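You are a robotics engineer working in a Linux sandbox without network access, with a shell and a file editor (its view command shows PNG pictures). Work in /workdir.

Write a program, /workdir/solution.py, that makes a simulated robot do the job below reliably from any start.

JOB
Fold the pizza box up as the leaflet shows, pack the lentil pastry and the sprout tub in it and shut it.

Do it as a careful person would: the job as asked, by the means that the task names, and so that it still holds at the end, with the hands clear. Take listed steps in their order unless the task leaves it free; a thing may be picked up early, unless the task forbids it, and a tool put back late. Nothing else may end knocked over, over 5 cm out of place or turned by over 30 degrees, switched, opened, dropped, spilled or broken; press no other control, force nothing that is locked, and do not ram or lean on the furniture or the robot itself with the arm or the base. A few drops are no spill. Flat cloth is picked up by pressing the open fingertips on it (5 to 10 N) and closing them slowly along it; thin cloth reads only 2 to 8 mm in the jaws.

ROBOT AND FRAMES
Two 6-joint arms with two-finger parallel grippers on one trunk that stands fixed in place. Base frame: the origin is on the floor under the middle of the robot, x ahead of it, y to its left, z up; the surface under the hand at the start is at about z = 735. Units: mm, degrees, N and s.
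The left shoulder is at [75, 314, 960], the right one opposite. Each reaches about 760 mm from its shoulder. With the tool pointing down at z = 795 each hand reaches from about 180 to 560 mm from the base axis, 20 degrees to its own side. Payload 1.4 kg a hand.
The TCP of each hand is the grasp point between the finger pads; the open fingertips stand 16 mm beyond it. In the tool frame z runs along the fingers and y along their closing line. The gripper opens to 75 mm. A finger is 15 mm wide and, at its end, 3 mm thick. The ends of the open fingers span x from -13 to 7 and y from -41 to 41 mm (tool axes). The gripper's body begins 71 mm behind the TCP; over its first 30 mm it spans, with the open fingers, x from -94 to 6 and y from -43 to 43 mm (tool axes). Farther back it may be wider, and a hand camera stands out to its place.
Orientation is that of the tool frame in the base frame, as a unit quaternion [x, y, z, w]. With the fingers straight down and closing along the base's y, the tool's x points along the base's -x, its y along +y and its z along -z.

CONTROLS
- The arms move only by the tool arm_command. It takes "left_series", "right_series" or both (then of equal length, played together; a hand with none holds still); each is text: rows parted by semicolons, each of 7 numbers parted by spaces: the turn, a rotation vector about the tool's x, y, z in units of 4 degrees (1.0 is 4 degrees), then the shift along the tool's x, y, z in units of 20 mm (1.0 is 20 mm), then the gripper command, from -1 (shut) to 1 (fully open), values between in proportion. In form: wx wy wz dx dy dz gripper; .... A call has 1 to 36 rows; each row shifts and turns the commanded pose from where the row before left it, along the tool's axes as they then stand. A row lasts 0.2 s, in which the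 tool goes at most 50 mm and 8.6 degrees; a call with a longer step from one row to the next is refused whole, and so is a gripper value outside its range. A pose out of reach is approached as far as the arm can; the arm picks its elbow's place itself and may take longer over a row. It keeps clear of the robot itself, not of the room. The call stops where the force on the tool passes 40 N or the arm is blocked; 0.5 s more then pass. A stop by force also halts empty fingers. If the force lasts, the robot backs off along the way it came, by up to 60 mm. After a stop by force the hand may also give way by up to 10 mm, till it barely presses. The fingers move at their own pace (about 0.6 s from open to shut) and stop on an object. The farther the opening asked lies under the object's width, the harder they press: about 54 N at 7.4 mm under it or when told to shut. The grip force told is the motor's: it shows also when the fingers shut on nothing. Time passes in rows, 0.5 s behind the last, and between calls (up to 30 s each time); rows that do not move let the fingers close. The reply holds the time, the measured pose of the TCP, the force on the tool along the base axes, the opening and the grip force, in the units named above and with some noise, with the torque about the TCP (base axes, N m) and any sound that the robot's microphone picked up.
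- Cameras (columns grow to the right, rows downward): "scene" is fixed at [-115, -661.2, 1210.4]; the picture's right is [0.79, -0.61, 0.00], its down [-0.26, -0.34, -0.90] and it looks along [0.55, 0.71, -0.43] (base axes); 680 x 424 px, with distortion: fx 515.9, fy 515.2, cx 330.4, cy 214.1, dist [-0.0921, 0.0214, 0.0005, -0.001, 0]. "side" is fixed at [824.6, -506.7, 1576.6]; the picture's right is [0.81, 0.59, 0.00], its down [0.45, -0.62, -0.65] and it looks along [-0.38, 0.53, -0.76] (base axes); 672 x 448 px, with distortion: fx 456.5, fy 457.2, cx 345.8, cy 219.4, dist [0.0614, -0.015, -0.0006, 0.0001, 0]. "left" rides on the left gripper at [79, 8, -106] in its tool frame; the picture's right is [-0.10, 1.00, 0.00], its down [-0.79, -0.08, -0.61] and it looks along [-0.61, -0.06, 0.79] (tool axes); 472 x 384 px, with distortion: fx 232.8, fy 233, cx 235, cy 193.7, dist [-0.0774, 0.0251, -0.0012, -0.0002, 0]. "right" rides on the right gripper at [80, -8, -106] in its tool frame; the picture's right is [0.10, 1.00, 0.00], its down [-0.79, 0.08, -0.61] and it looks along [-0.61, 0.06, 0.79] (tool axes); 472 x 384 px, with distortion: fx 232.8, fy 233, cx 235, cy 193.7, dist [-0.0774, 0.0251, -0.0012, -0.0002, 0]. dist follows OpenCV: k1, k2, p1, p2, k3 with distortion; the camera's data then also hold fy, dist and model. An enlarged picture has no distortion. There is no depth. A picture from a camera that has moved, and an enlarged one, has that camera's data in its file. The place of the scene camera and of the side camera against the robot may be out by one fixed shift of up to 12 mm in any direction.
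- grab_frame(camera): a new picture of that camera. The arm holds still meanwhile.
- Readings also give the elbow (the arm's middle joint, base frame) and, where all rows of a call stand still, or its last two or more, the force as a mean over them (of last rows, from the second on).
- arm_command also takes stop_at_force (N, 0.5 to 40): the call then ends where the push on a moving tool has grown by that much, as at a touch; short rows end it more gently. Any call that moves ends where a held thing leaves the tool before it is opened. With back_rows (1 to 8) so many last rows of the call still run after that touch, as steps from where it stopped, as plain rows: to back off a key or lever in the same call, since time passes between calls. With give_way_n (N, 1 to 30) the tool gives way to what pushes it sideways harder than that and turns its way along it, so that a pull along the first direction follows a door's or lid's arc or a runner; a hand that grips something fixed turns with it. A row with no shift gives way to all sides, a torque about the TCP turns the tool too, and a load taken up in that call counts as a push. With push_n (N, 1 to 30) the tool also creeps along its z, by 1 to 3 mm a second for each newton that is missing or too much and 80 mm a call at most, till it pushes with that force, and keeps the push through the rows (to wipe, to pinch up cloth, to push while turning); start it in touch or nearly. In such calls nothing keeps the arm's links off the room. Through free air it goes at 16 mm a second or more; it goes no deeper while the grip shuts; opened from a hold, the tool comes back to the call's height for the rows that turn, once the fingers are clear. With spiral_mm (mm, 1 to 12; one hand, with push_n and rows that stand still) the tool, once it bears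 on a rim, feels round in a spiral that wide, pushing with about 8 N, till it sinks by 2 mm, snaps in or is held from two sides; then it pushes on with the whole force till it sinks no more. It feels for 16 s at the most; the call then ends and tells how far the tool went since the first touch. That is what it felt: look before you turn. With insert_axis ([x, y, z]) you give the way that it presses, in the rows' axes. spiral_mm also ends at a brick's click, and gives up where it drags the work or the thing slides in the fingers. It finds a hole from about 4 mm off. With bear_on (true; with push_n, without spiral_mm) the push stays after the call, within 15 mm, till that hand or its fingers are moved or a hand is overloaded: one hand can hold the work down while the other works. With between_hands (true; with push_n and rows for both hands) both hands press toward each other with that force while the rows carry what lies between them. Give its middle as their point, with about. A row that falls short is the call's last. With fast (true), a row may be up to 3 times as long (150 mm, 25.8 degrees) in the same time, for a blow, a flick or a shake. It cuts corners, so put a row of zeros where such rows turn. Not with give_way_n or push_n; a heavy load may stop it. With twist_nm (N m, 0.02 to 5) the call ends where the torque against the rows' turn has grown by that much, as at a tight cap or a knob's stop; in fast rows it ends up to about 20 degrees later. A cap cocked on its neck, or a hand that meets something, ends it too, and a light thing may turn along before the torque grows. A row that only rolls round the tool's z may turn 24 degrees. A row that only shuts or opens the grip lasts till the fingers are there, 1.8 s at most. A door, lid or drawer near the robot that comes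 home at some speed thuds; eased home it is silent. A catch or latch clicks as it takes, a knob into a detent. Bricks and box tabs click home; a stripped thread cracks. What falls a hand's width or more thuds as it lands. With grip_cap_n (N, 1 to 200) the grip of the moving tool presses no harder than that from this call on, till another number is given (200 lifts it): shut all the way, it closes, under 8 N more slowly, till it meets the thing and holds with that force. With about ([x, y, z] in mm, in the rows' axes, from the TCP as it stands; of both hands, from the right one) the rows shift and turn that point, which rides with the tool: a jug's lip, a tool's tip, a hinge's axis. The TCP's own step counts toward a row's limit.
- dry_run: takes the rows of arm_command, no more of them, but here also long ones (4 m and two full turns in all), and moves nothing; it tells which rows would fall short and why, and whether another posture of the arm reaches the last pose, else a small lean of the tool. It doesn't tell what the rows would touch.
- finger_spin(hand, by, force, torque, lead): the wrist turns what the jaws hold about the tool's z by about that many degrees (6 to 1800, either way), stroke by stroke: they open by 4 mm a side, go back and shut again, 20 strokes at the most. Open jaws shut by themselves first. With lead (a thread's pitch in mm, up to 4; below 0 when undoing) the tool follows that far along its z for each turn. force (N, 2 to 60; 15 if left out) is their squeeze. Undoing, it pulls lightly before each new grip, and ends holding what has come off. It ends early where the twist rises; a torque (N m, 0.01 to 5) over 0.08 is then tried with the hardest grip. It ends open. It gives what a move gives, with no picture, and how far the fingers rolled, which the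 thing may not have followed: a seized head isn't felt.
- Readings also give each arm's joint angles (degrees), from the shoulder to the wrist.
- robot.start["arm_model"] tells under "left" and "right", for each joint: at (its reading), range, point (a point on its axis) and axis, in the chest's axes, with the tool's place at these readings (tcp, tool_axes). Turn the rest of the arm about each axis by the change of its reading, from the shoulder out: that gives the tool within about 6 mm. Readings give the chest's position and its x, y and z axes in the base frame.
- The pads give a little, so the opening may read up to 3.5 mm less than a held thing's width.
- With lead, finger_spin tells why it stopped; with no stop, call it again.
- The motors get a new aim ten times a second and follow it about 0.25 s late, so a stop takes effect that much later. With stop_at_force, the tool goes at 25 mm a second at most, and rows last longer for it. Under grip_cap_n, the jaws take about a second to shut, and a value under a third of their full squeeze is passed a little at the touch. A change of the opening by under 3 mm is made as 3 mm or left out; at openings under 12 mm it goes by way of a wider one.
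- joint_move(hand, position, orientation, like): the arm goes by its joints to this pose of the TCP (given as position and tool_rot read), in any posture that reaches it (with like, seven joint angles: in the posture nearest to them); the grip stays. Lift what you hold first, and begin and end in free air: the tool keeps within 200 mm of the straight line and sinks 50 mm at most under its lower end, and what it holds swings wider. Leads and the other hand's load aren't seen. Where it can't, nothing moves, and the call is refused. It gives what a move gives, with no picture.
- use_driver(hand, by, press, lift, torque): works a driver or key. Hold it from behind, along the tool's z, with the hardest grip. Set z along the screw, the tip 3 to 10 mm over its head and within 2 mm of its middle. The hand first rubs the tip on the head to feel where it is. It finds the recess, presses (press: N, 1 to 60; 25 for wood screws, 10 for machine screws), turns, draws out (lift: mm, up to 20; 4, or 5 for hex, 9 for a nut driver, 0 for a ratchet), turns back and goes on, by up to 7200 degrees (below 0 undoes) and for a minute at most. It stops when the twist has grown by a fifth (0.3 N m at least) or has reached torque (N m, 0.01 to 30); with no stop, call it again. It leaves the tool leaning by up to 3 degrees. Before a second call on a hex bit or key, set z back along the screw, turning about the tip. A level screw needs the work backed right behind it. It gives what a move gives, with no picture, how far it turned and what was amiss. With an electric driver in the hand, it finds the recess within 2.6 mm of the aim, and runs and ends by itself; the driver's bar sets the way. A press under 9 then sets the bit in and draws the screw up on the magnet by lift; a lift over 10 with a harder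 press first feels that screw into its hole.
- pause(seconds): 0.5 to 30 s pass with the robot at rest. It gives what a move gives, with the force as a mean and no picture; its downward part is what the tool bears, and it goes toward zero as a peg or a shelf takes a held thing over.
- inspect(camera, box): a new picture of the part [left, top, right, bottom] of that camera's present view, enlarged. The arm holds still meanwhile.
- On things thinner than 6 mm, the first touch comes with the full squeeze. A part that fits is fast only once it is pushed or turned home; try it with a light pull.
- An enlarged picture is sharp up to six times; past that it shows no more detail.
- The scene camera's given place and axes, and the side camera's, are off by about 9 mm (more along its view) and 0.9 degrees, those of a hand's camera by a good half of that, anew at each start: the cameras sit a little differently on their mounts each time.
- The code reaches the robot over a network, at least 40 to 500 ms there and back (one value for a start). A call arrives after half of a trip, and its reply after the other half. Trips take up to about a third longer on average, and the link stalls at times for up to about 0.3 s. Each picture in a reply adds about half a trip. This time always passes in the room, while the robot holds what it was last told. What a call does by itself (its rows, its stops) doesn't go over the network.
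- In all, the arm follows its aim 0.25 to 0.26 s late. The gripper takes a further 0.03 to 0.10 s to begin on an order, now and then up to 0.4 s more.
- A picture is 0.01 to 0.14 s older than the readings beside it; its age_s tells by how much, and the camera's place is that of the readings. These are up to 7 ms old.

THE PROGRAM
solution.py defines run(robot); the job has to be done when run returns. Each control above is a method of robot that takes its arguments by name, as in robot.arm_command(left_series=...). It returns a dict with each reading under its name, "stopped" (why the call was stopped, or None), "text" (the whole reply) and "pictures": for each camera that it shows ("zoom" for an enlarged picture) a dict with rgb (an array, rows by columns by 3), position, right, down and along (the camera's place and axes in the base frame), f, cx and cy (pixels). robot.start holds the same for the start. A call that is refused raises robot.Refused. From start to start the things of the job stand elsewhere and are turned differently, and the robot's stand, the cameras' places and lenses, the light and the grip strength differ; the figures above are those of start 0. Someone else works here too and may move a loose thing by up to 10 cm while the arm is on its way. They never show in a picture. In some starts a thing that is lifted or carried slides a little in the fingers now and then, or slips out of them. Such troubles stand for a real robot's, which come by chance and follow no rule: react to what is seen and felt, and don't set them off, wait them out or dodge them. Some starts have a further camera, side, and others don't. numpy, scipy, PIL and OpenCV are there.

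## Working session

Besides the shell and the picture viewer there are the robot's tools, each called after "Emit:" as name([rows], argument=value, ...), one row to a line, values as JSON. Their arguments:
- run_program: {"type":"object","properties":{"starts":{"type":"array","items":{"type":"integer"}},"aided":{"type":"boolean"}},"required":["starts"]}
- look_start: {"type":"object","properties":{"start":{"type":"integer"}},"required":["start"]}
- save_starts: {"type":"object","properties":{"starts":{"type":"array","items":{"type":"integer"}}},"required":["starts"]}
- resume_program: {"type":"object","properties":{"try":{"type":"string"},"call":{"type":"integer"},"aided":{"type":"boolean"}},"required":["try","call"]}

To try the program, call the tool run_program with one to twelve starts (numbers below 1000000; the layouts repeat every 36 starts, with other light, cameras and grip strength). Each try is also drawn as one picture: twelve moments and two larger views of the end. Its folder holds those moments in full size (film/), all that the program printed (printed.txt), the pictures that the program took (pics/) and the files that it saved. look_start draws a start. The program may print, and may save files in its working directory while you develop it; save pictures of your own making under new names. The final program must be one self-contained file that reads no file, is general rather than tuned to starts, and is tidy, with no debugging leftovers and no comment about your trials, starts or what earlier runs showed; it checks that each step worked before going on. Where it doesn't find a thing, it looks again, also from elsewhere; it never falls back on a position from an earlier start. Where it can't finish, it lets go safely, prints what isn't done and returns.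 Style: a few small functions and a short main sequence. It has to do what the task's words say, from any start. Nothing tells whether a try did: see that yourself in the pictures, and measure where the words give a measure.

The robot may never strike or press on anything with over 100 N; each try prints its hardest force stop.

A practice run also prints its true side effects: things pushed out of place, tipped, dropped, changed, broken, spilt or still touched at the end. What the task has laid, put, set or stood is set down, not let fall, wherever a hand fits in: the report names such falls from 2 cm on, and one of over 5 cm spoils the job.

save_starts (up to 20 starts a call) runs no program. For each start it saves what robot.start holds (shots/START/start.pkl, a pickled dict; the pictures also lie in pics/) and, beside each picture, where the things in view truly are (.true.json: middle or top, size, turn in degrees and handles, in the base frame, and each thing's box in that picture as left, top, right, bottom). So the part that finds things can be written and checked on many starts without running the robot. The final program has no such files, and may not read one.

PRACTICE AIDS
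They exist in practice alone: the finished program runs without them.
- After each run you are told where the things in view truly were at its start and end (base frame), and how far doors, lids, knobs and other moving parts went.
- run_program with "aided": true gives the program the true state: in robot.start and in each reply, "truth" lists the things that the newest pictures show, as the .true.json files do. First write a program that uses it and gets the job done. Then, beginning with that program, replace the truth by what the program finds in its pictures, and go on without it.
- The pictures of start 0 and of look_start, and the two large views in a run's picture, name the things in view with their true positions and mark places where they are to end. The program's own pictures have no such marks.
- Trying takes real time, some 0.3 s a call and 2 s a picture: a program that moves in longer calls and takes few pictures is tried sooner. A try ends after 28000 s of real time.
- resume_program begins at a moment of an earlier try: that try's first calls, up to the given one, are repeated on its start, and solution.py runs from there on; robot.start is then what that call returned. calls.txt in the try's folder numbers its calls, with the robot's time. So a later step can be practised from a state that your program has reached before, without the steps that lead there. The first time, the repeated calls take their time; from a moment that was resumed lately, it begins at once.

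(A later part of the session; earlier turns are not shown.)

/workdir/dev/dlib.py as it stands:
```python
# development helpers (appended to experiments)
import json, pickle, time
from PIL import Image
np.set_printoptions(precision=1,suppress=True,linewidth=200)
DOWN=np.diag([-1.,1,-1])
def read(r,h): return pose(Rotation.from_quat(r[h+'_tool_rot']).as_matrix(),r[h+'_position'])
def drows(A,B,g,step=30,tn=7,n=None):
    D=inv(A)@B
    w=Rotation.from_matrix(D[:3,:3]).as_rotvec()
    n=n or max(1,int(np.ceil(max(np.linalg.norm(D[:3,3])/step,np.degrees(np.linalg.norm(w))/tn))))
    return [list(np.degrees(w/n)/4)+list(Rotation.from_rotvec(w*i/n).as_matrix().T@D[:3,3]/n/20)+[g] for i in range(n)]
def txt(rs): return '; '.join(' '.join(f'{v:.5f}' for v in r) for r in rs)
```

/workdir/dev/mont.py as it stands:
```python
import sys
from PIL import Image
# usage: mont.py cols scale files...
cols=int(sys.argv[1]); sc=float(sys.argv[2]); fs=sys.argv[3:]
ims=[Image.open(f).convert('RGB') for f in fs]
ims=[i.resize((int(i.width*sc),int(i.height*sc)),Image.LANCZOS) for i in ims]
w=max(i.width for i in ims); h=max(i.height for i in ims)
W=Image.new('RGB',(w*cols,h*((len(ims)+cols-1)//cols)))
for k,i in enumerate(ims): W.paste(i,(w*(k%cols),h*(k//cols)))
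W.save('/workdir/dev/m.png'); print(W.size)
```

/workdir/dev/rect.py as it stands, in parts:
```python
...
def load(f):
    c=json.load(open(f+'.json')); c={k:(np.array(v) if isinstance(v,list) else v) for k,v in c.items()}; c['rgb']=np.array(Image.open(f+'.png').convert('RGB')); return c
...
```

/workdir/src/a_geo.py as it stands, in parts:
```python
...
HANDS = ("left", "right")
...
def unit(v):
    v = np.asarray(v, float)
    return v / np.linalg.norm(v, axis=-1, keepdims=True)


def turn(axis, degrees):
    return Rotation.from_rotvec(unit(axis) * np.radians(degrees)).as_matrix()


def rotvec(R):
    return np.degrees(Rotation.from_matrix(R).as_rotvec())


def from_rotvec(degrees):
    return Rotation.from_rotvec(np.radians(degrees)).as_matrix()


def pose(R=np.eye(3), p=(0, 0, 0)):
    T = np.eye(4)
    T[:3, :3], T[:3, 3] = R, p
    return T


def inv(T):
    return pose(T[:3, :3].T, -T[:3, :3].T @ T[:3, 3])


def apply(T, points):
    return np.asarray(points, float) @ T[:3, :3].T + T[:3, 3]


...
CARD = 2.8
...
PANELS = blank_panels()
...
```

```bash
cd /workdir; cat > dev/v0.py <<'E'
from scipy.ndimage import map_coordinates
class View:
    def __init__(self, pic):
        self.rgb=pic['rgb']; self.size=self.rgb.shape[1::-1]
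        R=np.array([pic['right'],pic['down'],pic['along']]).T
        u,_,vt=np.linalg.svd(R)
        self.pose=pose(u@vt,pic['position'])
        self.f=np.array([pic['f'],pic.get('fy',pic['f'])]); self.c=np.array([pic['cx'],pic['cy']]); self.dist=np.array(pic.get('dist',np.zeros(5)),float)
        im=cv2.GaussianBlur(self.rgb.astype(np.float32),(0,0),0.7)
        self.blue=np.log(im[...,2]+15)
        self.dark=cv2.dilate((im.max(-1)<45).astype(np.uint8),np.ones((3,3),np.uint8))
        self.dark=cv2.dilate(cv2.morphologyEx(self.dark,cv2.MORPH_OPEN,np.ones((9,9),np.uint8)),np.ones((7,7),np.uint8))
    def pixels(self,P):
        z=np.maximum(P[...,2:],1e-3); n=P[...,:2]/z
        r2=np.minimum((n**2).sum(-1,keepdims=True),3.); k1,k2,p1,p2,k3=self.dist
        x,y=n[...,:1],n[...,1:]
        d=n*(1+k1*r2+k2*r2**2+k3*r2**3)+np.concatenate([2*p1*x*y+p2*(r2+2*x*x),p1*(r2+2*y*y)+2*p2*x*y],-1)
        return d*self.f+self.c
def samples(step=5):
    P=[];N=[];names=[]
    polys={n:np.array(p[3],np.float32) for n,p in PANELS.items()}
    for n,poly in polys.items():
        sg=np.sign(cv2.contourArea(poly,True))
        for a,b in zip(poly,np.roll(poly,-1,0)):
            L=np.linalg.norm(b-a); t=(b-a)/L; out=sg*np.array([t[1],-t[0]])
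            k=int(L/step)
            for i in range(k):
                p=a+(b-a)*(i+.5)/k
                if any(cv2.pointPolygonTest(q,tuple(map(float,p+out*1.0)),False)>=0 for q in polys.values()): continue
                P.append([*p,CARD]);N.append([*out,0]);names.append(n)
    for s in (-1,1):
        for x in np.arange(33,65,4):
            P+= [[s*x,82.3,CARD],[s*x,87,CARD]]; N+=[[0,1,0],[0,-1,0]]; names+=['base']*2
        for x,d in ((30,1),(66.5,-1)): P.append([s*x,84.6,CARD]); N.append([s*d,0,0]); names.append('base')
    return np.array(P,float),np.array(N,float),np.array(names)
SP,SN,SNAME=samples()
def fit(v,B,ranges=(25,25,18,12,8,5,3,3),ret=False):
    # B: box in camera frame
    B0=B.copy()
    for rg in ranges:
        P=apply(B,SP); uv=v.pixels(P)
        t=v.pixels(apply(B,SP+np.cross(SN,Z)))-uv; t=unit(t+1e-9); n=np.stack([t[:,1],-t[:,0]],1)
        n*=np.sign(((v.pixels(apply(B,SP+SN))-uv)*n).sum(1))[:,None]
        ok=(P[:,2]>20)&(uv>2).all(1)&(uv<np.array(v.size)-3).all(1)
        idx=np.where(ok)[0]
        o=np.arange(-rg-1,rg+1.01,.5)
        q=uv[idx,None]+n[idx,None]*o[:,None]
        prof=map_coordinates(v.blue,[q[...,1],q[...,0]],order=1,mode='nearest'); prof=np.exp(prof)
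        dk=map_coordinates(v.dark,[q[...,1],q[...,0]],order=0,mode='nearest')
        g=(prof[:,:-4]-prof[:,4:]); g[dk[:,2:-2]>0]=0; oo=o[2:-2]
        k=np.argmax(g*np.exp(-.5*(oo/rg)**2),1); k=np.clip(k,1,len(oo)-2); ii=np.arange(len(idx))
        a,b,c=g[ii,k-1],g[ii,k],g[ii,k+1]
        off=oo[k]+.5*np.clip(.5*(a-c)/np.minimum(a-2*b+c,-1e-6),-1,1)
        good=b>0.15*prof[ii,k]
        idx,off=idx[good],off[good]
        J=[]
        piv=np.array([0,0,0.])
        for e in np.eye(6):
            Bd=pose(from_rotvec(e[3:]*.01),e[:3]*.01)@B
            J.append(((v.pixels(apply(Bd,SP[idx]))-uv[idx])*n[idx]).sum(1)/.01)
        J=np.array(J).T
        D=B@inv(B0); x0=np.r_[D[:3,3],rotvec(D[:3,:3])]; W=np.diag(1/np.array([15,15,15,4,4,4.])**2)*(rg/1.)**2
        x=np.zeros(6)
        for it in range(10):
            res=off-J@x; w=1/(1+(res/max(.5,rg*.6*.75**it))**2)**2
            H=J.T@(J*w[:,None])+W
            x=np.linalg.solve(H,J.T@(w*off)-W@x0)
        B=pose(from_rotvec(x[3:]),x[:3])@B
    inl=np.abs(res)<1.2
    info=dict(n=len(idx),inl=inl.sum(),rms=np.sqrt(np.mean(res[inl]**2)),cov=np.linalg.inv(H),idx=idx,res=res,vis=ok.sum())
    return B,info
def draw(v,B,sc=2):
    im=cv2.resize(v.rgb,None,fx=sc,fy=sc,interpolation=cv2.INTER_CUBIC); P=apply(B,SP)
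    for p in v.pixels(P[P[:,2]>10]):
        if abs(p).max()<3000: cv2.circle(im,tuple(np.round((p+.5)*sc-.5).astype(int)),1,(255,0,0),-1)
    return im
E
cat > dev/t1.py <<'E'
exec(open('src/a_geo.py').read()); exec(open('dev/dlib.py').read()); exec(open('dev/v0.py').read())
import sys
ims=[]
for run in ('007_start4','007_start10'):
    s,D=pickle.load(open(f'runs/{run}/cal.pkl','rb'))
    T={t['name']:t for r in [s]+D for t in r['truth']}
    c=np.array(T['pizza box']['centre']); d=np.array(T['pizza box inner wall']['centre'])-T['pizza box lid flap']['centre']
    W=pose(turn(Z,np.degrees(np.arctan2(d[1],d[0]))-90),[c[0],c[1],735])
    for r in D:
        h=r['hand']; v=View(r['pictures'][h]); B,info=fit(v,inv(v.pose)@W,(40,30,25,25,18,12,8,5,3,3))
        C=W@inv(B); tool=C@inv(v.pose)@read(r,h); r['true']=tool; r['info']=info; r['B']=B
        dR=rotvec(tool[:3,:3]@read(r,h)[:3,:3].T)
        print(h[0],info['inl'],info['n'],round(info['rms'],2),tool[:3,3]-r[h+'_position'],dR,read(r,h)[:3,:3].T@dR,np.array(r[h+'_joint angles'])[[0,1,3,4,5,6]].round(0))
        ims.append(draw(v,B,1))
    pickle.dump((s,D,W),open(f'dev/{run}.pkl','wb'))
Image.fromarray(np.vstack([np.hstack(ims[i*4:i*4+4]) for i in (0,4,8)])).save('dev/m.png')
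E
python3 dev/t1.py
```

```text
r 155 178 0.37 [  7.4 -11.9  -8.2] [-2.7  3.6  1.6] [ 0.6  4.2 -2.3] [ 36.  44.  85.  37. 100.  12.]
r 230 237 0.36 [ 2.4 -5.2 -4.8] [-1.   4.3  1.1] [-0.9  4.5 -0.1] [16. 58. 51. 71. 77. -8.]
r 172 181 0.42 [  9.1 -11.2  -5.7] [-2.9  3.7  1.2] [ 1.1  3.9 -2.6] [ 38.  42.  85.  48. 109.  18.]
r 221 229 0.47 [ 2.  -2.7 -8.1] [-1.5  3.3  1.3] [-3.1  1.9 -1.4] [ 29.  24. 103.  49.  91. -51.]
r 139 153 0.35 [ 3.7 -8.6 -6.5] [-3.2  3.6  0.8] [-2.8  3.2 -2.4] [ 35.  50.  69.  48. 109. -46.]
r 238 243 0.4 [ 2.  -1.2 -7.7] [-0.9  3.8  1.2] [-3.3  2.2 -0.8] [ 19.  27. 101.  40.  85. -48.]
r 169 170 0.27 [ 4.1 -4.2 -5.8] [-1.5  3.1  1.2] [-2.6  2.5 -0.8] [ 32.  30. 101.  48.  83. -41.]
r 234 236 0.36 [ 3.3 -3.3 -6.1] [-1.1  3.6  1.3] [-2.2  3.1 -1.2] [ 22.  35.  83.  54.  90. -28.]
r 210 220 0.36 [  7.9 -10.2  -9.9] [-3.2  3.4  1.5] [-2.1  3.5 -2.7] [ 45.  31.  97.  44. 107. -26.]
r 286 292 0.38 [ 4.2 -0.7 -6.3] [-0.3  3.4  1. ] [-0.8  3.4  0.3] [  9.  20. 108.  43.  70.  -6.]
r 314 323 0.34 [ 4.2 -0.4 -5.2] [-0.1  3.8  1.3] [0.6 3.9 0. ] [  5.  25. 106.  41.  71.  15.]
r 266 270 0.32 [  7.7 -10.7  -8.3] [-3.1  3.8  1.3] [ 0.5  4.2 -2.9] [ 38.  26.  99.  43. 109.  10.]
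r 225 229 0.38 [ 3.4 -1.5 -4.5] [-1.1  4.   1.2] [-3.6  2.4 -0.5] [ 21.  50.  62.  63.  82. -49.]
r 181 182 0.36 [ 5.9 -9.9 -9.1] [-1.7  3.9  1. ] [1.9 3.9 0.1] [21. 51. 63. 55. 75. 27.]
r 150 163 0.45 [ 0.8 -4.  -5. ] [-1.1  3.3  0.8] [ 1.5  3.  -1.2] [14. 48. 61. 68. 96. 22.]
r 147 155 0.47 [ 2.9 -3.9 -4.8] [-1.5  3.1  0.7] [ 1.1  3.1 -1.4] [ 20.  50.  69.  62. 102.  13.]
l 282 290 0.36 [-2.7  0.6 -3.1] [ 1.   0.3 -2.1] [0.  0.6 2.3] [48. 42. 82. 45. 98. -5.]
l 250 252 0.34 [-2.8  3.  -2.9] [ 1.5 -0.2 -2. ] [0.2 0.7 2.4] [ 39.  44.  72.  37.  94. -33.]
l 172 174 0.3 [-2.9  0.4 -2.8] [ 1.4 -0.4 -1.9] [-0.4  1.   2.1] [33. 55. 70. 17. 74. 26.]
l 202 206 0.36 [-4.5  3.8 -5.4] [ 1.9  0.2 -2. ] [0.3 1.1 2.5] [ 47.  48.  78.  16. 100.  -2.]
l 340 342 0.41 [-2.9  1.4 -1.7] [ 0.8 -0.1 -2. ] [-0.1  0.5  2.1] [ 36.  48.  64.  56.  88. -15.]
l 219 222 0.27 [-2.   1.9 -3.2] [ 0.7 -0.4 -2.2] [-0.3  0.6  2.3] [46. 51. 69. 46. 80.  5.]
l 174 174 0.29 [-1.6 -1.3 -3.8] [ 1.2  0.2 -2.3] [-0.2  0.8  2.5] [30. 38. 86. 22. 93. 48.]
l 255 262 0.37 [-1.7  5.  -2.8] [ 1.2 -0.7 -1.9] [0.2 0.8 2.2] [ 38.  47.  84.  22.  75. -45.]
l 258 262 0.4 [-1.7  2.3 -2.1] [ 1.1  0.4 -2.1] [0.6 0.7 2.2] [ 41.  43.  84.  37.  92. -38.]
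l 199 200 0.3 [-2.5  1.3 -2.7] [ 1.3 -0.7 -1.7] [-0.3  1.   2. ] [29. 50. 84.  4. 65. 21.]
l 277 281 0.36 [-1.7  0.4 -2.8] [ 0.6 -0.5 -2.3] [-0.3  0.2  2.4] [40. 42. 89. 30. 82. 50.]
l 212 219 0.43 [-1.9 -0.2 -1. ] [ 0.5 -0.5 -1.9] [-0.1 -0.1  2. ] [31. 46. 74. 44. 83. 47.]
l 301 306 0.36 [-2.3  0.6 -3. ] [ 0.6  0.5 -1.9] [0.2 0.5 1.9] [ 42.  39.  79.  57.  98. -10.]
l 227 235 0.34 [-2.9  1.5 -4. ] [ 1.6  0.7 -1.9] [0.2 0.7 2.5] [ 53.  56.  71.  42. 116. -15.]
l 285 289 0.37 [-1.6  4.6 -3.8] [ 1.1 -1.  -1.7] [0.2 0.8 2.1] [ 33.  46.  87.  13.  62. -29.]
l 123 123 0.26 [-1.  -0.6 -5.2] [ 2.3  0.5 -1.8] [0.  1.2 2.7] [ 43.  43.  81.  10. 108.  18.]
r 182 191 0.39 [-9.1  3.4 -1.8] [ 2.4 -0.3 -1.5] [-1.4 -1.3  2.2] [ 43.  41.  90.  36. 100.  12.]
r 237 245 0.37 [-5.5  1.4  0.7] [ 1.4 -0.8 -2.2] [-0.7 -1.8  1.9] [23. 50. 65. 65. 78. -8.]
r 210 220 0.33 [-9.6  4.7 -4.2] [ 2.5 -0.7 -2. ] [-1.4 -1.1  2.7] [ 46.  39.  91.  45. 109.  18.]
r 225 228 0.42 [-7.8  1.1  0.7] [ 1.6 -0.4 -2.1] [ 0.4 -1.5  2.2] [ 38.  20. 109.  47.  92. -51.]
r 204 216 0.33 [-7.7 -2.3 -2.3] [ 2.  -0.6 -2.2] [ 0.1 -1.3  2.7] [ 41.  50.  69.  54. 108. -46.]
r 246 251 0.36 [-8.  -0.1  0.6] [ 1.8 -1.  -2. ] [ 0.9 -1.8  2.1] [ 27.  21. 109.  37.  85. -47.]
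r 168 169 0.29 [-7.8 -0.  -0.4] [ 1.5 -0.6 -2.3] [ 0.6 -1.7  2.1] [ 41.  26. 106.  46.  83. -41.]
r 261 263 0.32 [-8.8  1.9 -0.1] [ 1.9 -1.  -2.2] [ 0.1 -2.   2.3] [ 29.  29.  93.  51.  90. -28.]
r 183 189 0.32 [-10.    0.5  -2.2] [ 2.1  0.2 -1.9] [-0.6 -1.3  2.5] [ 54.  29. 100.  42. 107. -25.]
r 300 308 0.33 [-6.5  2.5  2.3] [ 1.6 -1.  -1.9] [-0.7 -2.2  1.5] [ 17.  14. 115.  41.  70.  -7.]
r 316 324 0.3 [-5.8  4.7  3.6] [ 1.6 -1.2 -1.7] [-1.5 -1.7  1.3] [ 13.  20. 114.  39.  72.  14.]
r 267 271 0.32 [-10.3   5.   -3.3] [ 2.6 -0.5 -1.8] [-1.2 -1.3  2.7] [ 47.  23. 104.  41. 109.  10.]
r 252 262 0.42 [-5.4 -0.6 -0.3] [ 1.3 -0.4 -2.2] [ 0.3 -1.5  2. ] [ 28.  48.  67.  64.  82. -49.]
r 183 185 0.31 [-3.4  2.8  0.5] [ 1.6 -0.2 -2.1] [-1.6 -0.9  1.9] [28. 52. 61. 61. 76. 26.]
r 184 184 0.36 [-3.7  6.5 -0.6] [ 1.9 -1.  -2.4] [-1.7 -0.7  2.6] [20. 39. 77. 61. 96. 22.]
r 185 185 0.41 [-6.9  5.  -2. ] [ 2.2 -1.4 -2.4] [-1.7 -1.3  2.8] [ 27.  43.  82.  56. 102.  13.]
l 274 281 0.42 [-1.1  5.1 -4. ] [0.8 1.6 2.7] [ 0.4  2.  -2.6] [ 50.  31. 101.  38.  98.  -4.]
l 241 244 0.32 [-3.6  6.1 -2.9] [0.8 1.8 2.6] [ 1.   1.8 -2.5] [ 39.  46.  66.  57.  93. -32.]
l 172 172 0.31 [-0.3  3.7 -5. ] [0.4 2.5 2. ] [-0.5  1.7 -2.7] [33. 54. 67. 38. 75. 25.]
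l 190 194 0.26 [-3.3  4.9 -6.2] [0.6 1.9 2.3] [ 0.2  2.1 -2.2] [48. 48. 73. 38. 99. -2.]
l 336 341 0.38 [-2.5  4.4 -1.9] [1.1 1.9 2.7] [ 0.5  2.  -2.8] [ 36.  40.  77.  57.  88. -15.]
l 213 217 0.31 [-1.4  4.4 -2.3] [1.6 1.5 2.5] [-0.3  1.8 -2.9] [48. 49. 74. 54. 80.  5.]
l 171 171 0.3 [ 1.   2.  -4.6] [-0.3  1.9  2.1] [-0.9  1.5 -2.2] [29. 38. 81. 43. 94. 47.]
l 257 264 0.39 [-1.4  8.7 -3.2] [1.5 2.5 2.6] [ 1.4  1.6 -3.3] [ 38.  48.  79.  43.  75. -46.]
l 202 210 0.38 [-2.2  6.6 -3.6] [1.1 2.  2.7] [ 1.4  1.9 -2.7] [ 41.  36.  96.  37.  92. -38.]
l 221 221 0.39 [-1.1  3.  -2.9] [0.4 3.1 1.8] [-0.4  1.8 -3.1] [28. 47. 82. 26. 67. 19.]
l 259 263 0.35 [ 1.1  3.1 -3.8] [0.8 1.7 2.4] [-1.1  1.  -2.6] [40. 36. 98. 34. 83. 49.]
l 182 189 0.33 [ 2.8  3.  -2.7] [0.6 1.7 2.7] [-0.9  1.1 -2.9] [30. 44. 76. 56. 84. 46.]
l 270 278 0.34 [-2.8  3.7 -3. ] [0.9 1.4 2.8] [ 0.4  1.9 -2.6] [42. 27. 98. 50. 97. -9.]
l 207 215 0.36 [-1.3  6.  -4.1] [0.6 0.9 2.6] [ 0.7  1.9 -1.9] [ 54.  51.  80.  46. 114. -14.]
l 266 275 0.39 [-1.4  6.9 -3.1] [1.2 3.1 2.2] [ 0.9  1.7 -3.5] [ 33.  45.  83.  34.  64. -30.]
l 143 144 0.27 [ 0.4  5.5 -8.4] [-0.4  1.8  1.7] [-0.   1.7 -1.9] [ 43.  42.  75.  33. 107.  18.]
```

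```bash
cd /workdir; cat > dev/t2.py <<'E'
exec(open('src/a_geo.py').read()); exec(open('dev/dlib.py').read()); exec(open('dev/v0.py').read())
from scipy.optimize import least_squares
np.set_printoptions(precision=2)
def frames(q,h):
    sg=-1 if h=='left' else 1
    F=[pose(turn(Z,sg*q[0]),[60,-sg*300,960])]
    F.append(F[-1]@pose(turn(Y,q[1]),[20,0,0])); F.append(F[-1]@pose(turn(Y,q[2]),[0,0,264])); F.append(F[-1]@pose(turn(Y,q[3]),[-60,0,245]))
    F.append(F[-1]@pose(turn(X,sg*(q[4]-90)),[0,0,74])); F.append(F[-1]@pose(turn(Z,sg*q[5]))); F.append(F[-1]@pose(p=[44,0,166.3]))
    return F
def fk(q,h): return frames(q,h)[-1]
def torque(q,h):
    F=frames(q,h); m=[(apply(F[1],[0,0,132]),1.5),(apply(F[2],[-50,0,122]),1.0),(F[4][:3,3],.8),(apply(F[5],[0,0,70]),.9)]
    t=[0]*6
    for j,ax,ms in ((1,1,m),(2,1,m[1:]),(3,1,m[2:]),(4,0,m[3:])):
        t[j]=sum(np.cross(p-F[j][:3,3],[0,0,-9.81*w])@F[j][:3,ax] for p,w in ms)/1000
    t[4]*=-1 if h=='left' else 1
    return np.array(t)
if __name__=='__main__':
  for run in ('007_start4','007_start10'):
    s,D,W=pickle.load(open(f'dev/{run}.pkl','rb'))
    for h in HANDS:
        R=[r for r in D if r['hand']==h]
        Q=np.array([r[h+'_joint angles'] for r in R])[:,[0,1,3,4,5,6]]
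        print(run,h,'fk',np.abs([(inv(fk(q,h))@read(r,h))[:3,3] for q,r in zip(Q,R)]).max(0))
        TQ=np.array([torque(q,h) for q in Q]); dq=np.sign(np.diff(np.vstack([np.array(s[h+'_joint angles'])[[0,1,3,4,5,6]],Q]),axis=0))
        for mode in (0,1,2,3):
            def res(x,raw=False):
                out=[]
                for q,r,t,d in zip(Q,R,TQ,dq):
                    v=View.__new__(View); c=r['pictures'][h]; C=pose(np.array([c['right'],c['down'],c['along']]).T,c['position'])
                    qq=q+x[:6]+(mode>=1)*x[12:18]*t+(mode==2)*x[18:24]*d+(mode==3)*x[18:24]*(q-Q.mean(0))/50
                    P=fk(qq,h)@inv(fk(q,h))@read(r,h)@pose(from_rotvec(x[9:12]),x[6:9])
                    e=np.r_[P[:3,3]-r['true'][:3,3],rotvec(P[:3,:3]@r['true'][:3,:3].T)]
                    out.append(e if raw else e/[.7,.7,.5,.2,.2,.2])
                if raw: return np.array(out)
                return np.r_[np.ravel(out),x/np.r_[[3]*6,5,5,5,.7,.7,.7,[1]*6,[.5]*6]]
            x=least_squares(res,np.zeros(24)).x
            print(' ',mode,res(x,True).std(0),x[:6],x[6:12],x[12:18] if mode else '',x[18:] if mode>=2 else '')
E
python3 dev/t2.py
```

```text
007_start4 left fk [0.68 0.72 0.49]
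  0 [0.69 0.8  0.82 0.15 0.29 0.19] [-0.14  0.62 -0.1  -0.13  0.02 -2.2 ] [ 1.76 -3.68 -2.36  0.08  0.36  0.19]  
  1 [0.74 0.74 0.74 0.11 0.19 0.18] [-0.14  0.77  0.53 -0.29  0.04 -2.22] [ 2.06 -3.77 -0.61  0.13  0.33  0.19] [ 0.   -0.03 -0.11  0.63  1.13  0.  ] 
  2 [0.77 0.69 0.64 0.12 0.2  0.17] [-0.16  0.33  0.47 -0.24  0.06 -2.25] [ 1.81 -4.04 -0.5   0.15  0.32  0.19] [-0.    0.   -0.09  0.52  0.99  0.  ] [-0.01 -0.02  0.05 -0.01 -0.04 -0.04]
  3 [0.7  0.75 0.75 0.11 0.19 0.18] [-0.13  0.86  0.82 -0.34  0.06 -2.21] [ 2.18 -3.71 -0.63  0.14  0.32  0.19] [-0.   -0.04 -0.17  0.76  0.75  0.  ] [ 0.07 -0.08 -0.19  0.03 -0.16 -0.04]
007_start4 right fk [0.4  0.68 0.4 ]
  0 [1.85 3.63 1.88 0.47 0.54 0.26] [-1.03  1.65 -3.46  5.06 -0.26 -2.07] [-5.58  0.23 10.99 -0.13  0.59 -0.12]  
  1 [1.4  3.33 1.35 0.41 0.56 0.23] [-1.07  4.78 -3.51  5.12 -0.34 -2.04] [-4.34  0.48  7.84  0.07  0.19 -0.18] [-0.   -0.18 -0.2   1.91 -1.32  0.  ] 
  2 [1.42 2.58 1.18 0.39 0.59 0.33] [-1.04  5.78 -3.73  5.02 -0.33 -2.02] [-3.88  0.38  4.49  0.15 -0.06 -0.14] [ 0.   -0.22 -0.2   1.72 -1.97  0.  ] [-0.26  0.01  0.08  0.06 -0.21 -0.24]
  3 [1.09 1.74 1.31 0.33 0.58 0.54] [-1.06  4.95 -3.89  4.41 -0.32 -2.1 ] [-5.4   0.14  0.65  0.14 -0.17 -0.12] [ 0.   -0.12 -0.06  1.54 -0.37  0.  ] [-1.9  -0.26  0.55  0.91  0.23  0.3 ]
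007_start10 left fk [0.42 0.43 0.45]
  0 [0.94 0.77 0.93 0.17 0.2  0.2 ] [-0.72  1.13 -1.04  1.56  0.13  1.84] [ 1.03 -2.24 -0.51  0.44  0.36 -0.08]  
  1 [0.86 0.82 0.82 0.17 0.18 0.2 ] [-0.71  1.82 -1.74  1.6   0.17  1.86] [ 1.18 -2.31 -0.1   0.5   0.33 -0.07] [-0.   -0.06  0.1   0.29  0.39  0.  ] 
  2 [0.9  0.71 0.81 0.18 0.19 0.15] [-0.71  1.69 -1.46  1.59  0.17  1.83] [ 1.09 -2.34 -0.43  0.49  0.31 -0.07] [ 0.   -0.04  0.05  0.29  0.46 -0.  ] [-0.04 -0.02  0.01  0.01  0.   -0.11]
  3 [0.9  0.75 0.8  0.18 0.17 0.16] [-0.72  1.2  -2.02  1.71  0.17  1.85] [ 1.26 -2.39  0.09  0.49  0.34 -0.07] [-0.   -0.    0.14  0.13  0.39  0.  ] [-0.03 -0.21  0.2  -0.2  -0.03 -0.19]
007_start10 right fk [0.55 0.53 0.41]
  0 [0.65 1.81 0.99 0.25 0.32 0.16] [-0.08 -0.38  2.46 -3.39 -0.98  2.06] [ 3.77  3.29 -8.1  -0.   -0.18  0.06]  
  1 [0.46 1.55 0.9  0.23 0.22 0.14] [-0.06 -2.19  1.46 -3.31 -0.93  2.06] [ 3.22  3.2  -5.37 -0.1   0.05  0.09] [ 0.    0.11  0.27 -0.46  0.59  0.  ] 
  2 [0.45 1.54 0.89 0.22 0.22 0.13] [-0.06 -2.16  1.71 -3.32 -0.94  2.07] [ 3.17  3.15 -5.55 -0.08  0.02  0.09] [ 0.    0.11  0.22 -0.47  0.44  0.  ] [-0.01 -0.04 -0.05  0.   -0.04 -0.05]
  3 [0.51 1.27 0.91 0.2  0.24 0.15] [-0.07 -2.11  3.05 -3.36 -0.92  2.06] [ 3.48  3.39 -4.   -0.13  0.14  0.08] [ 0.    0.08 -0.03  0.33  0.19  0.  ] [ 0.51  0.01 -0.36  0.12 -0.07 -0.09]
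```

```bash
cd /workdir; cat > dev/t3.py <<'E'
__name__='x'
exec(open('dev/t2.py').read())
for run in ('007_start4','007_start10'):
    s,D,W=pickle.load(open(f'dev/{run}.pkl','rb'))
    for h in HANDS:
        R=[r for r in D if r['hand']==h]
        Q=np.array([r[h+'_joint angles'] for r in R])[:,[0,1,3,4,5,6]]
        y=np.array([np.r_[r['true'][:3,3]-r[h+'_position'],rotvec(r['true'][:3,:3]@read(r,h)[:3,:3].T)] for r in R])
        cols={}
        for k in range(8):
            for a in range(3):
                t=[];rr=[]
                for q in Q:
                    F=[np.eye(4)]+frames(q,h); ax=F[k][:3,a]; o=F[k][:3,3] if k else F[1][:3,3]
                    t.append(np.r_[ax,0,0,0]); rr.append(np.r_[np.cross(ax,F[-1][:3,3]-o)*np.pi/180,ax])
                cols[f't{k}{"xyz"[a]}']=np.array(t); cols[f'r{k}{"xyz"[a]}']=np.array(rr)
        js=['r1z','r2y','r3y','r4y','r5x','r6z']
        TQ=np.array([torque(q,h) for q in Q])
        for j,n in enumerate(js):
            cols[f'gain{j+1}']=cols[n]*(Q[:,j:j+1]-Q[:,j].mean())/50
            if TQ[:,j].any(): cols[f'sag{j+1}']=cols[n]*TQ[:,j:j+1]; cols[f'sgn{j+1}']=cols[n]*np.sign(TQ[:,j:j+1])
        w=1/np.array([.7,.7,.5,.2,.2,.2])
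        sel=list(js)
        def fitc(sel):
            A=np.array([(cols[n]*w).ravel() for n in sel]).T; x=np.linalg.solve(A.T@A+.01*np.eye(len(sel)),A.T@(y*w).ravel()); e=((y*w).ravel()-A@x); return e@e,x,(e.reshape(-1,6)/w).std(0)
        print(run,h,fitc(sel))
        for it in range(6):
            b=min((n for n in cols if n not in sel),key=lambda n:fitc(sel+[n])[0]); sel.append(b); c,x,sd=fitc(sel); print('  +',b,round(c),sd)
        print(dict(zip(sel,x.round(2).tolist())))
E
python3 dev/t3.py
```

```text
007_start4 left (np.float64(363.0755913419501), array([-0.17,  0.19,  0.23,  0.27,  0.04,  2.06]), array([1.26, 2.05, 1.24, 0.2 , 0.28, 0.19]))
  + t6y 206 [1.   1.37 0.83 0.19 0.29 0.21]
  + r6y 163 [0.78 1.09 0.81 0.15 0.3  0.2 ]
  + sag4 137 [0.9  0.98 0.75 0.1  0.24 0.2 ]
  + r0x 113 [0.87 0.98 0.6  0.08 0.23 0.15]
  + sgn5 100 [0.85 0.89 0.61 0.09 0.2  0.12]
  + t6x 89 [0.78 0.79 0.63 0.1  0.19 0.11]
{'r1z': 0.14, 'r2y': -0.13, 'r3y': -0.08, 'r4y': -0.17, 'r5x': 0.48, 'r6z': 2.2, 't6y': -3.23, 'r6y': 0.34, 'sag4': 0.51, 'r0x': 0.66, 'sgn5': -0.14, 't6x': 1.13}
007_start4 right (np.float64(1796.7070727901935), array([-0.93,  3.78, -4.62,  4.46, -0.38, -2.07]), array([2.73, 4.18, 3.12, 0.29, 0.51, 0.22]))
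  + t0x 612 [2.03 2.42 1.53 0.32 0.41 0.22]
  + t6x 473 [1.77 1.75 1.46 0.31 0.43 0.22]
  + t2z 371 [1.32 1.47 1.31 0.32 0.42 0.22]
  + r0y 331 [1.29 1.33 1.18 0.31 0.43 0.21]
  + r2x 311 [1.3  1.28 1.15 0.27 0.43 0.2 ]
  + r2z 298 [1.26 1.28 1.07 0.24 0.44 0.21]
{'r1z': 1.1, 'r2y': 1.09, 'r3y': 0.47, 'r4y': 3.28, 'r5x': -0.46, 'r6z': -1.14, 't0x': 19.18, 't6x': -4.41, 't2z': -5.34, 'r0y': -0.89, 'r2x': 0.78, 'r2z': -0.81}
007_start10 left (np.float64(234.69366975313037), array([ 0.62,  1.14, -1.17,  1.95,  0.25, -2.05]), array([1.28, 1.2 , 1.  , 0.27, 0.2 , 0.22]))
  + r6x 180 [1.05 0.9  1.   0.18 0.2  0.23]
  + t0x 157 [1.1  0.81 0.91 0.15 0.17 0.23]
  + r0x 135 [1.01 0.84 0.78 0.15 0.19 0.19]
  + sag3 118 [0.98 0.78 0.68 0.16 0.18 0.18]
  + r6y 107 [0.93 0.72 0.71 0.13 0.18 0.15]
  + gain1 98 [0.8  0.72 0.69 0.12 0.17 0.17]
{'r1z': 0.18, 'r2y': -0.39, 'r3y': -0.9, 'r4y': 0.99, 'r5x': 0.23, 'r6z': -2.58, 'r6x': 0.53, 't0x': 5.99, 'r0x': 0.78, 'sag3': 0.27, 'r6y': 0.28, 'gain1': -0.46}
007_start10 right (np.float64(718.3640396699349), array([ 0.19, -1.95,  3.18, -2.56, -1.07,  2.44]), array([1.48, 2.41, 2.21, 0.2 , 0.36, 0.15]))
  + t0x 392 [1.28 2.14 1.41 0.2  0.26 0.15]
  + t6y 288 [1.63 1.4  1.13 0.22 0.24 0.16]
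  + t6x 179 [1.17 1.02 0.86 0.22 0.24 0.15]
  + t6z 128 [0.47 0.98 0.75 0.21 0.25 0.15]
  + r0y 106 [0.5  0.76 0.64 0.21 0.26 0.14]
  + r4x 98 [0.49 0.58 0.62 0.24 0.24 0.14]
{'r1z': -1.01, 'r2y': 0.85, 'r3y': 0.67, 'r4y': -2.59, 'r5x': 0.8, 'r6z': 1.27, 't0x': -7.88, 't6y': 2.64, 't6x': 3.58, 't6z': -5.39, 'r0y': -0.62, 'r4x': -2.19}
```

```bash
cd /workdir; cat > dev/e2.py <<'E'
def run(robot):
    r=robot.start
    cmd={h:read(r,h) for h in HANDS}
    def go(h,T,g=1):
        r=robot.arm_command(**{h+'_series':txt(drows(cmd[h],T,g))}); cmd[h]=T
        return r
    def zoom(cam,p,half):
        c=robot.start['pictures'][cam]
        d=np.array(p)-c['position']; u=c['cx']+c['f']*d@c['right']/(d@c['along']); v=c['cy']+c['f']*d@c['down']/(d@c['along'])
        return robot.inspect(camera=cam,box=[int(u-half*1.5),int(v-half),int(u+half*1.5),int(v+half)])
    c=robot.start['pictures']['scene']
    p=np.array([430,-170,800.]); d=unit(p-c['position']); z=unit(-Z+d*d[2])
    out=[]
    for x,g in ((-d,0),(-d,-1),(unit(np.cross(z,d))*np.sign(-np.cross(z,d)[0]),-1)):
        R=np.array([x,np.cross(z,x),z]).T
        r=go('right',pose(R,p),g); print(r['right_position'],r['right_joint angles'],rotvec(R.T@read(r,'right')[:3,:3]))
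        out.append((r,zoom('scene',p-z*25,50),zoom('scene',p+z*10,30)))
    r=go('right',pose(DOWN,p),1); robot.inspect(camera='right',box=[150,120,330,240])
    r=go('right',pose(DOWN,p),-1); robot.inspect(camera='right',box=[200,130,280,195])
    pickle.dump(out,open('f.pkl','wb'))
E
cat src/a_geo.py dev/dlib.py dev/e2.py > solution.py
```

```text
(no output)
```

Emit:
run_program(starts=[4])

```text
start 4: the program ran to its end; ended at 11 s after 13 calls; force stops 0; side effects: none; picture: runs/008_start4/film.png
truly, at the start (base frame, mm): pizza box middle [452.0, -78.0, 736.0], turned 179.0 degrees; lentil pastry middle [352.0, 186.0, 749.0], turned -69.0 degrees; pizza box inside top [452.0, -80.0, 738.0], turned 179.0 degrees; sprout tub middle [504.0, 222.0, 752.0], turned -95.0 degrees; pizza box lid flap middle [444.0, -410.0, 736.0], turned to 0.0 degrees (shut 90.0, open 0.0); pizza box right lid wing middle [346.0, -305.0, 736.0], turned to 0.0 degrees (shut 90.0, open 0.0); pizza box lid middle [446.0, -304.0, 736.0], turned to 0.0 degrees (shut 90.0, open 0.0); pizza box left lid wing middle [547.0, -310.0, 736.0], turned to 0.0 degrees (shut 90.0, open 0.0); pizza box right back ear middle [339.0, -191.0, 736.0], turned to 0.0 degrees (shut 90.0, open 0.0); pizza box back wall middle [449.0, -194.0, 736.0], turned to -0.0 degrees (shut 90.0, open 0.0); pizza box left back ear middle [559.0, -196.0, 736.0], turned to 0.0 degrees (shut 90.0, open 0.0); pizza box right side middle [341.0, -76.0, 736.0], turned to 0.0 degrees (shut 90.0, open 0.0)
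truly, at the end (base frame, mm): pizza box middle [452.0, -78.0, 736.0], turned 179.0 degrees; lentil pastry middle [352.0, 186.0, 749.0], turned -69.0 degrees; pizza box inside top [452.0, -80.0, 738.0], turned 179.0 degrees; sprout tub middle [504.0, 222.0, 752.0], turned -95.0 degrees; pizza box back wall middle [449.0, -194.0, 736.0], turned to -0.0 degrees (shut 90.0, open 0.0); pizza box lid middle [446.0, -304.0, 736.0], turned to 0.0 degrees (shut 90.0, open 0.0); pizza box right back ear middle [339.0, -191.0, 736.0], turned to 0.0 degrees (shut 90.0, open 0.0); pizza box left back ear middle [559.0, -196.0, 736.0], turned to 0.0 degrees (shut 90.0, open 0.0); pizza box right lid wing middle [346.0, -305.0, 736.0], turned to 0.0 degrees (shut 90.0, open 0.0); pizza box left lid wing middle [547.0, -310.0, 736.0], turned to 0.0 degrees (shut 90.0, open 0.0); pizza box right side middle [341.0, -76.0, 736.0], turned to 0.0 degrees (shut 90.0, open 0.0); pizza box left side middle [562.0, -81.0, 736.0], turned to 0.0 degrees (shut 90.0, open 0.0); pizza box lid flap middle [444.0, -410.0, 736.0], turned to 0.0 degrees (shut 90.0, open 0.0); pizza box front wall middle [454.0, 38.0, 736.0], turned to -0.0 degrees (shut 90.0, open 0.0); pizza box right front ear middle [344.0, 42.0, 736.0], turned to -0.0 degrees (shut 90.0, open 0.0); pizza box left front ear middle [565.0, 37.0, 736.0], turned to -0.0 degrees (shut 90.0, open 0.0)
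truly, parts that move: pizza box lid flap turns from 90 (shut) to 0 (open) degrees: 0 at the start, 0 to 0 on the way, 0 at the end; pizza box right lid wing turns from 90 (shut) to 0 (open) degrees: 0 at the start, 0 to 0 on the way, 0 at the end; pizza box lid turns from 90 (shut) to 0 (open) degrees: 0 at the start, 0 to 0 on the way, 0 at the end; pizza box left lid wing turns from 90 (shut) to 0 (open) degrees: 0 at the start, 0 to 0 on the way, 0 at the end; pizza box right back ear turns from 90 (shut) to 0 (open) degrees: 0 at the start, 0 to 0 on the way, 0 at the end; pizza box back wall turns from 90 (shut) to 0 (open) degrees: -0 at the start, -0 to -0 on the way, -0 at the end; pizza box left back ear turns from 90 (shut) to 0 (open) degrees: 0 at the start, 0 to 0 on the way, 0 at the end; pizza box right side turns from 90 (shut) to 0 (open) degrees: 0 at the start, 0 to 0 on the way, 0 at the end
[443.1, -194.9, 800.0] [23.0, 65.8, 0.0, 51.8, 80.8, 102.8, -21.8] [ 1.1 -9.8  7.6]
[442.6, -196.1, 800.0] [22.8, 65.7, 0.0, 52.0, 80.8, 102.8, -21.9] [ 1.  -9.5  7.6]
[445.0, -196.4, 797.8] [20.5, 66.2, 0.0, 50.3, 80.4, 103.9, 3.1] [ -8.1  -7.1 -54.6]
```

```bash
cd /workdir; python3 dev/mont.py 3 0.9 runs/008_start4/pics/*zoom.png; grep -o '"f": [0-9.]*' runs/008_start4/pics/*zoom.json;  cat runs/008_start4/pics/000_scene.json
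```

```text
(1836, 1140)
runs/008_start4/pics/002_zoom.json:"f": 2224.8
runs/008_start4/pics/003_zoom.json:"f": 3717.5
runs/008_start4/pics/005_zoom.json:"f": 2224.8
runs/008_start4/pics/006_zoom.json:"f": 3717.5
runs/008_start4/pics/009_zoom.json:"f": 2224.8
runs/008_start4/pics/010_zoom.json:"f": 3717.5
runs/008_start4/pics/012_zoom.json:"f": 599.6
runs/008_start4/pics/014_zoom.json:"f": 1361.9
{"position": [-5.8, -769.5, 1258.7], "right": [0.876, -0.4822, 0.0], "down": [-0.2308, -0.4192, -0.8781], "along": [0.4234, 0.7692, -0.4785], "f": 529.8, "cx": 330.4, "cy": 214.1, "fy": 529.1, "dist": [-0.0921, 0.0214, 0.0005, -0.001, 0], "model": "radial", "age_s": 0.078}
```

View /workdir/dev/m.png

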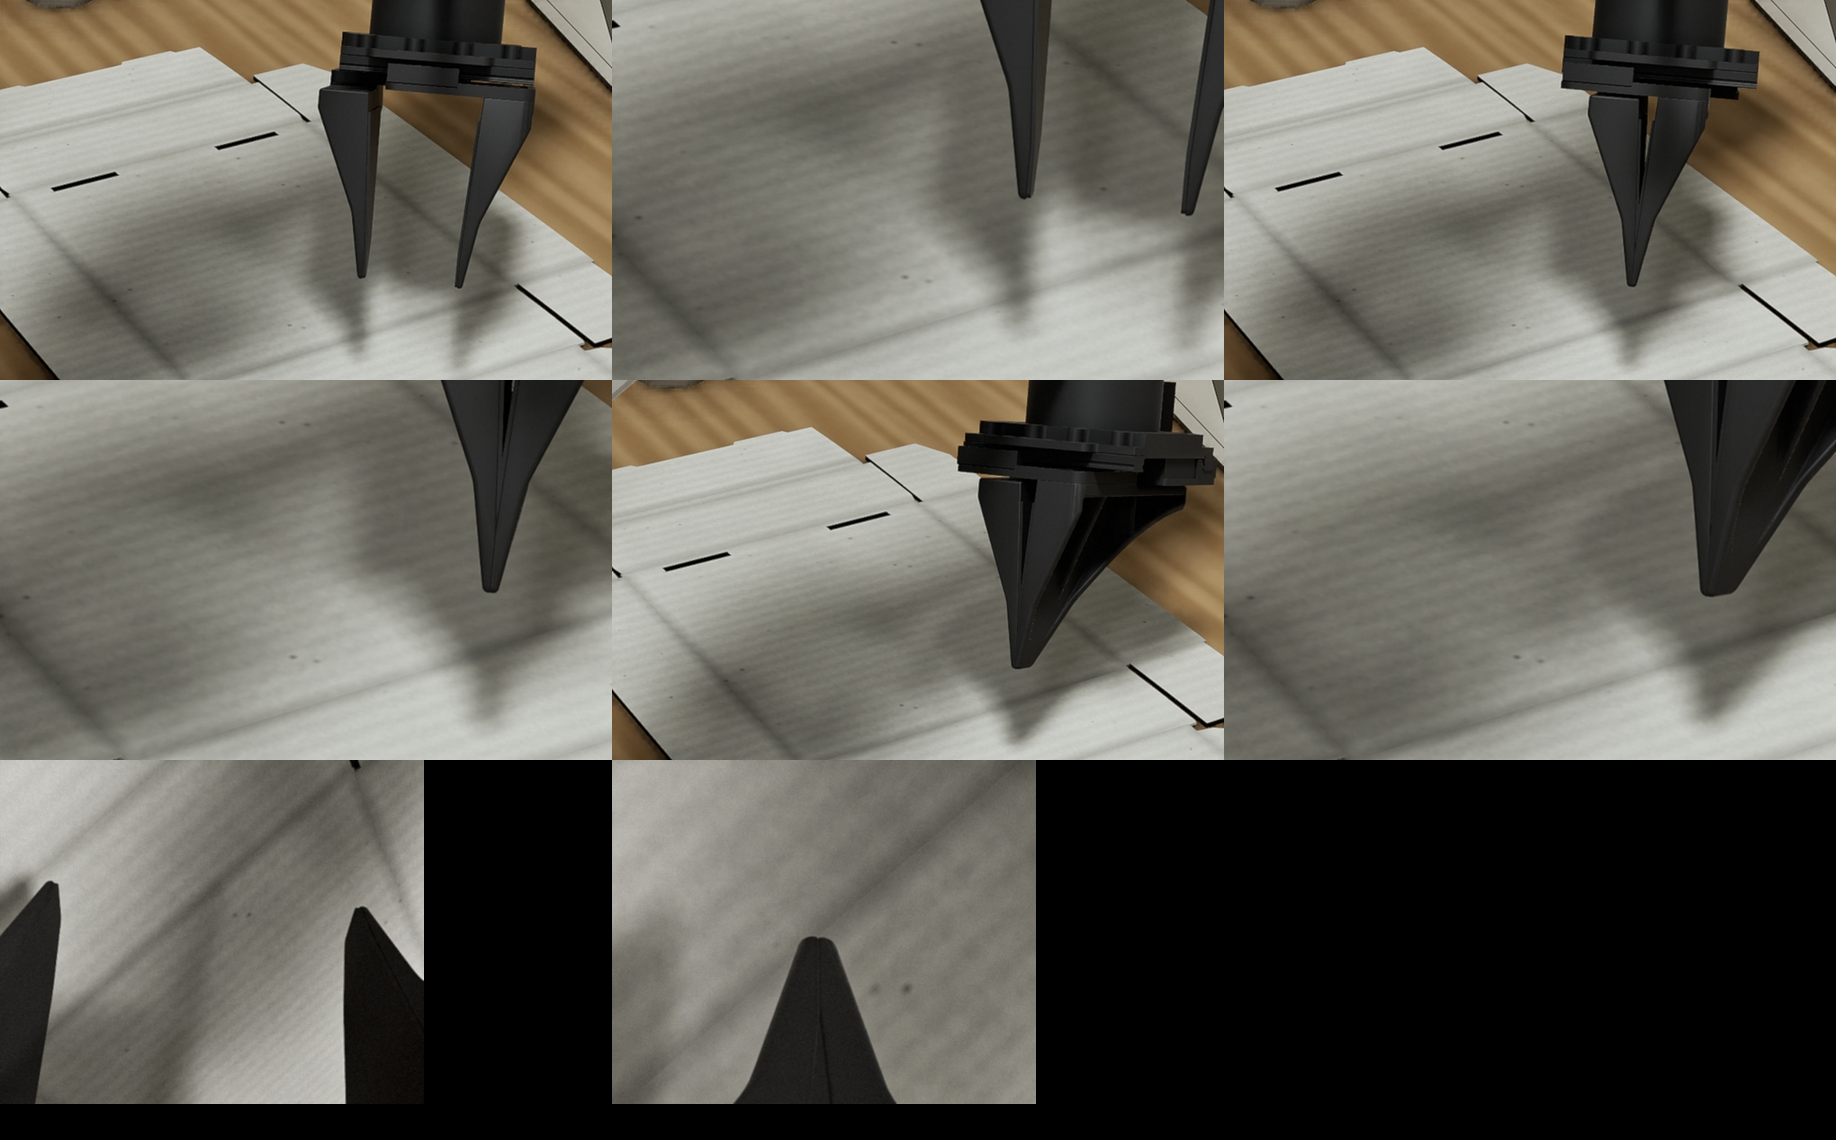

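```bash
cd /workdir; cat > dev/t4.py <<'E'
__name__='x'
exec(open('dev/t2.py').read())
from scipy.ndimage import label
def tip(v,uv,half):
    u,w=np.round(uv).astype(int); sc=6
    c=v.rgb[w-half:w+half,u-half:u+half].astype(np.float32).mean(-1); c=cv2.resize(c,None,fx=sc,fy=sc,interpolation=cv2.INTER_CUBIC)
    lo=np.percentile(c,5); hi=np.median(c[:len(c)//3])
    if hi<lo+45: return None
    L,n=label(c<(lo+hi)/2); ks=[k for k in np.unique(L[-1]) if k]
    if not ks: return None
    k=max(ks,key=lambda k:(L==k).sum()); yy,xx=np.nonzero(L==k)
    if yy.min()==0: return None
    m=yy<yy.min()+1.5*sc
    return np.array([(xx[m].mean()+.5)/sc-.5+u-half,(yy.min())/sc-.5+w-half])
for h in HANDS:
    out=[];M=[]
    for i in range(36):
        s=pickle.load(open(f'shots/{i}/start.pkl','rb')); v=View(s['pictures'][h]); C=inv(read(s,h))@v.pose; M.append(C)
        T=np.array([[4.5,-38.5,16],[4.5,38.5,16]]); uv=v.pixels(apply(inv(C),T))
        t=[tip(v,p,18) for p in uv]
        if t[0] is None or t[1] is None: continue
        f=lambda x:(v.pixels(apply(inv(C),(T-T.mean(0))@turn(Z,x[3]).T+T.mean(0)+x[:3]))-t).ravel()
        out.append(least_squares(f,np.zeros(4)).x)
    out=np.array(out); print(h,len(out),np.median(out,0),out.mean(0),out.std(0)); print(np.mean(M,0).round(4).tolist(),np.std(M,0)[:3,3])
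E
python3 dev/t4.py
```

```text
left 28 [ 4.26 -0.17 -3.65 -0.24] [ 3.69  0.34 -4.21 -0.22] [4.95 3.23 4.05 0.4 ]
[[-0.0974, -0.787, -0.6092, 79.5165], [0.9952, -0.0769, -0.0597, 7.8132], [0.0001, -0.6121, 0.7908, -107.3993], [0.0, 0.0, 0.0, 1.0]] [0.18 0.26 0.28]
right 36 [ 5.39 -0.7  -3.59 -0.14] [ 4.49 -0.75 -4.05 -0.04] [4.29 3.05 5.31 0.43]
[[0.0974, -0.787, -0.6093, 79.4796], [0.9952, 0.0775, 0.059, -7.8023], [0.0008, -0.6121, 0.7908, -105.7929], [0.0, 0.0, 0.0, 1.0]] [0.54 0.59 0.18]
```

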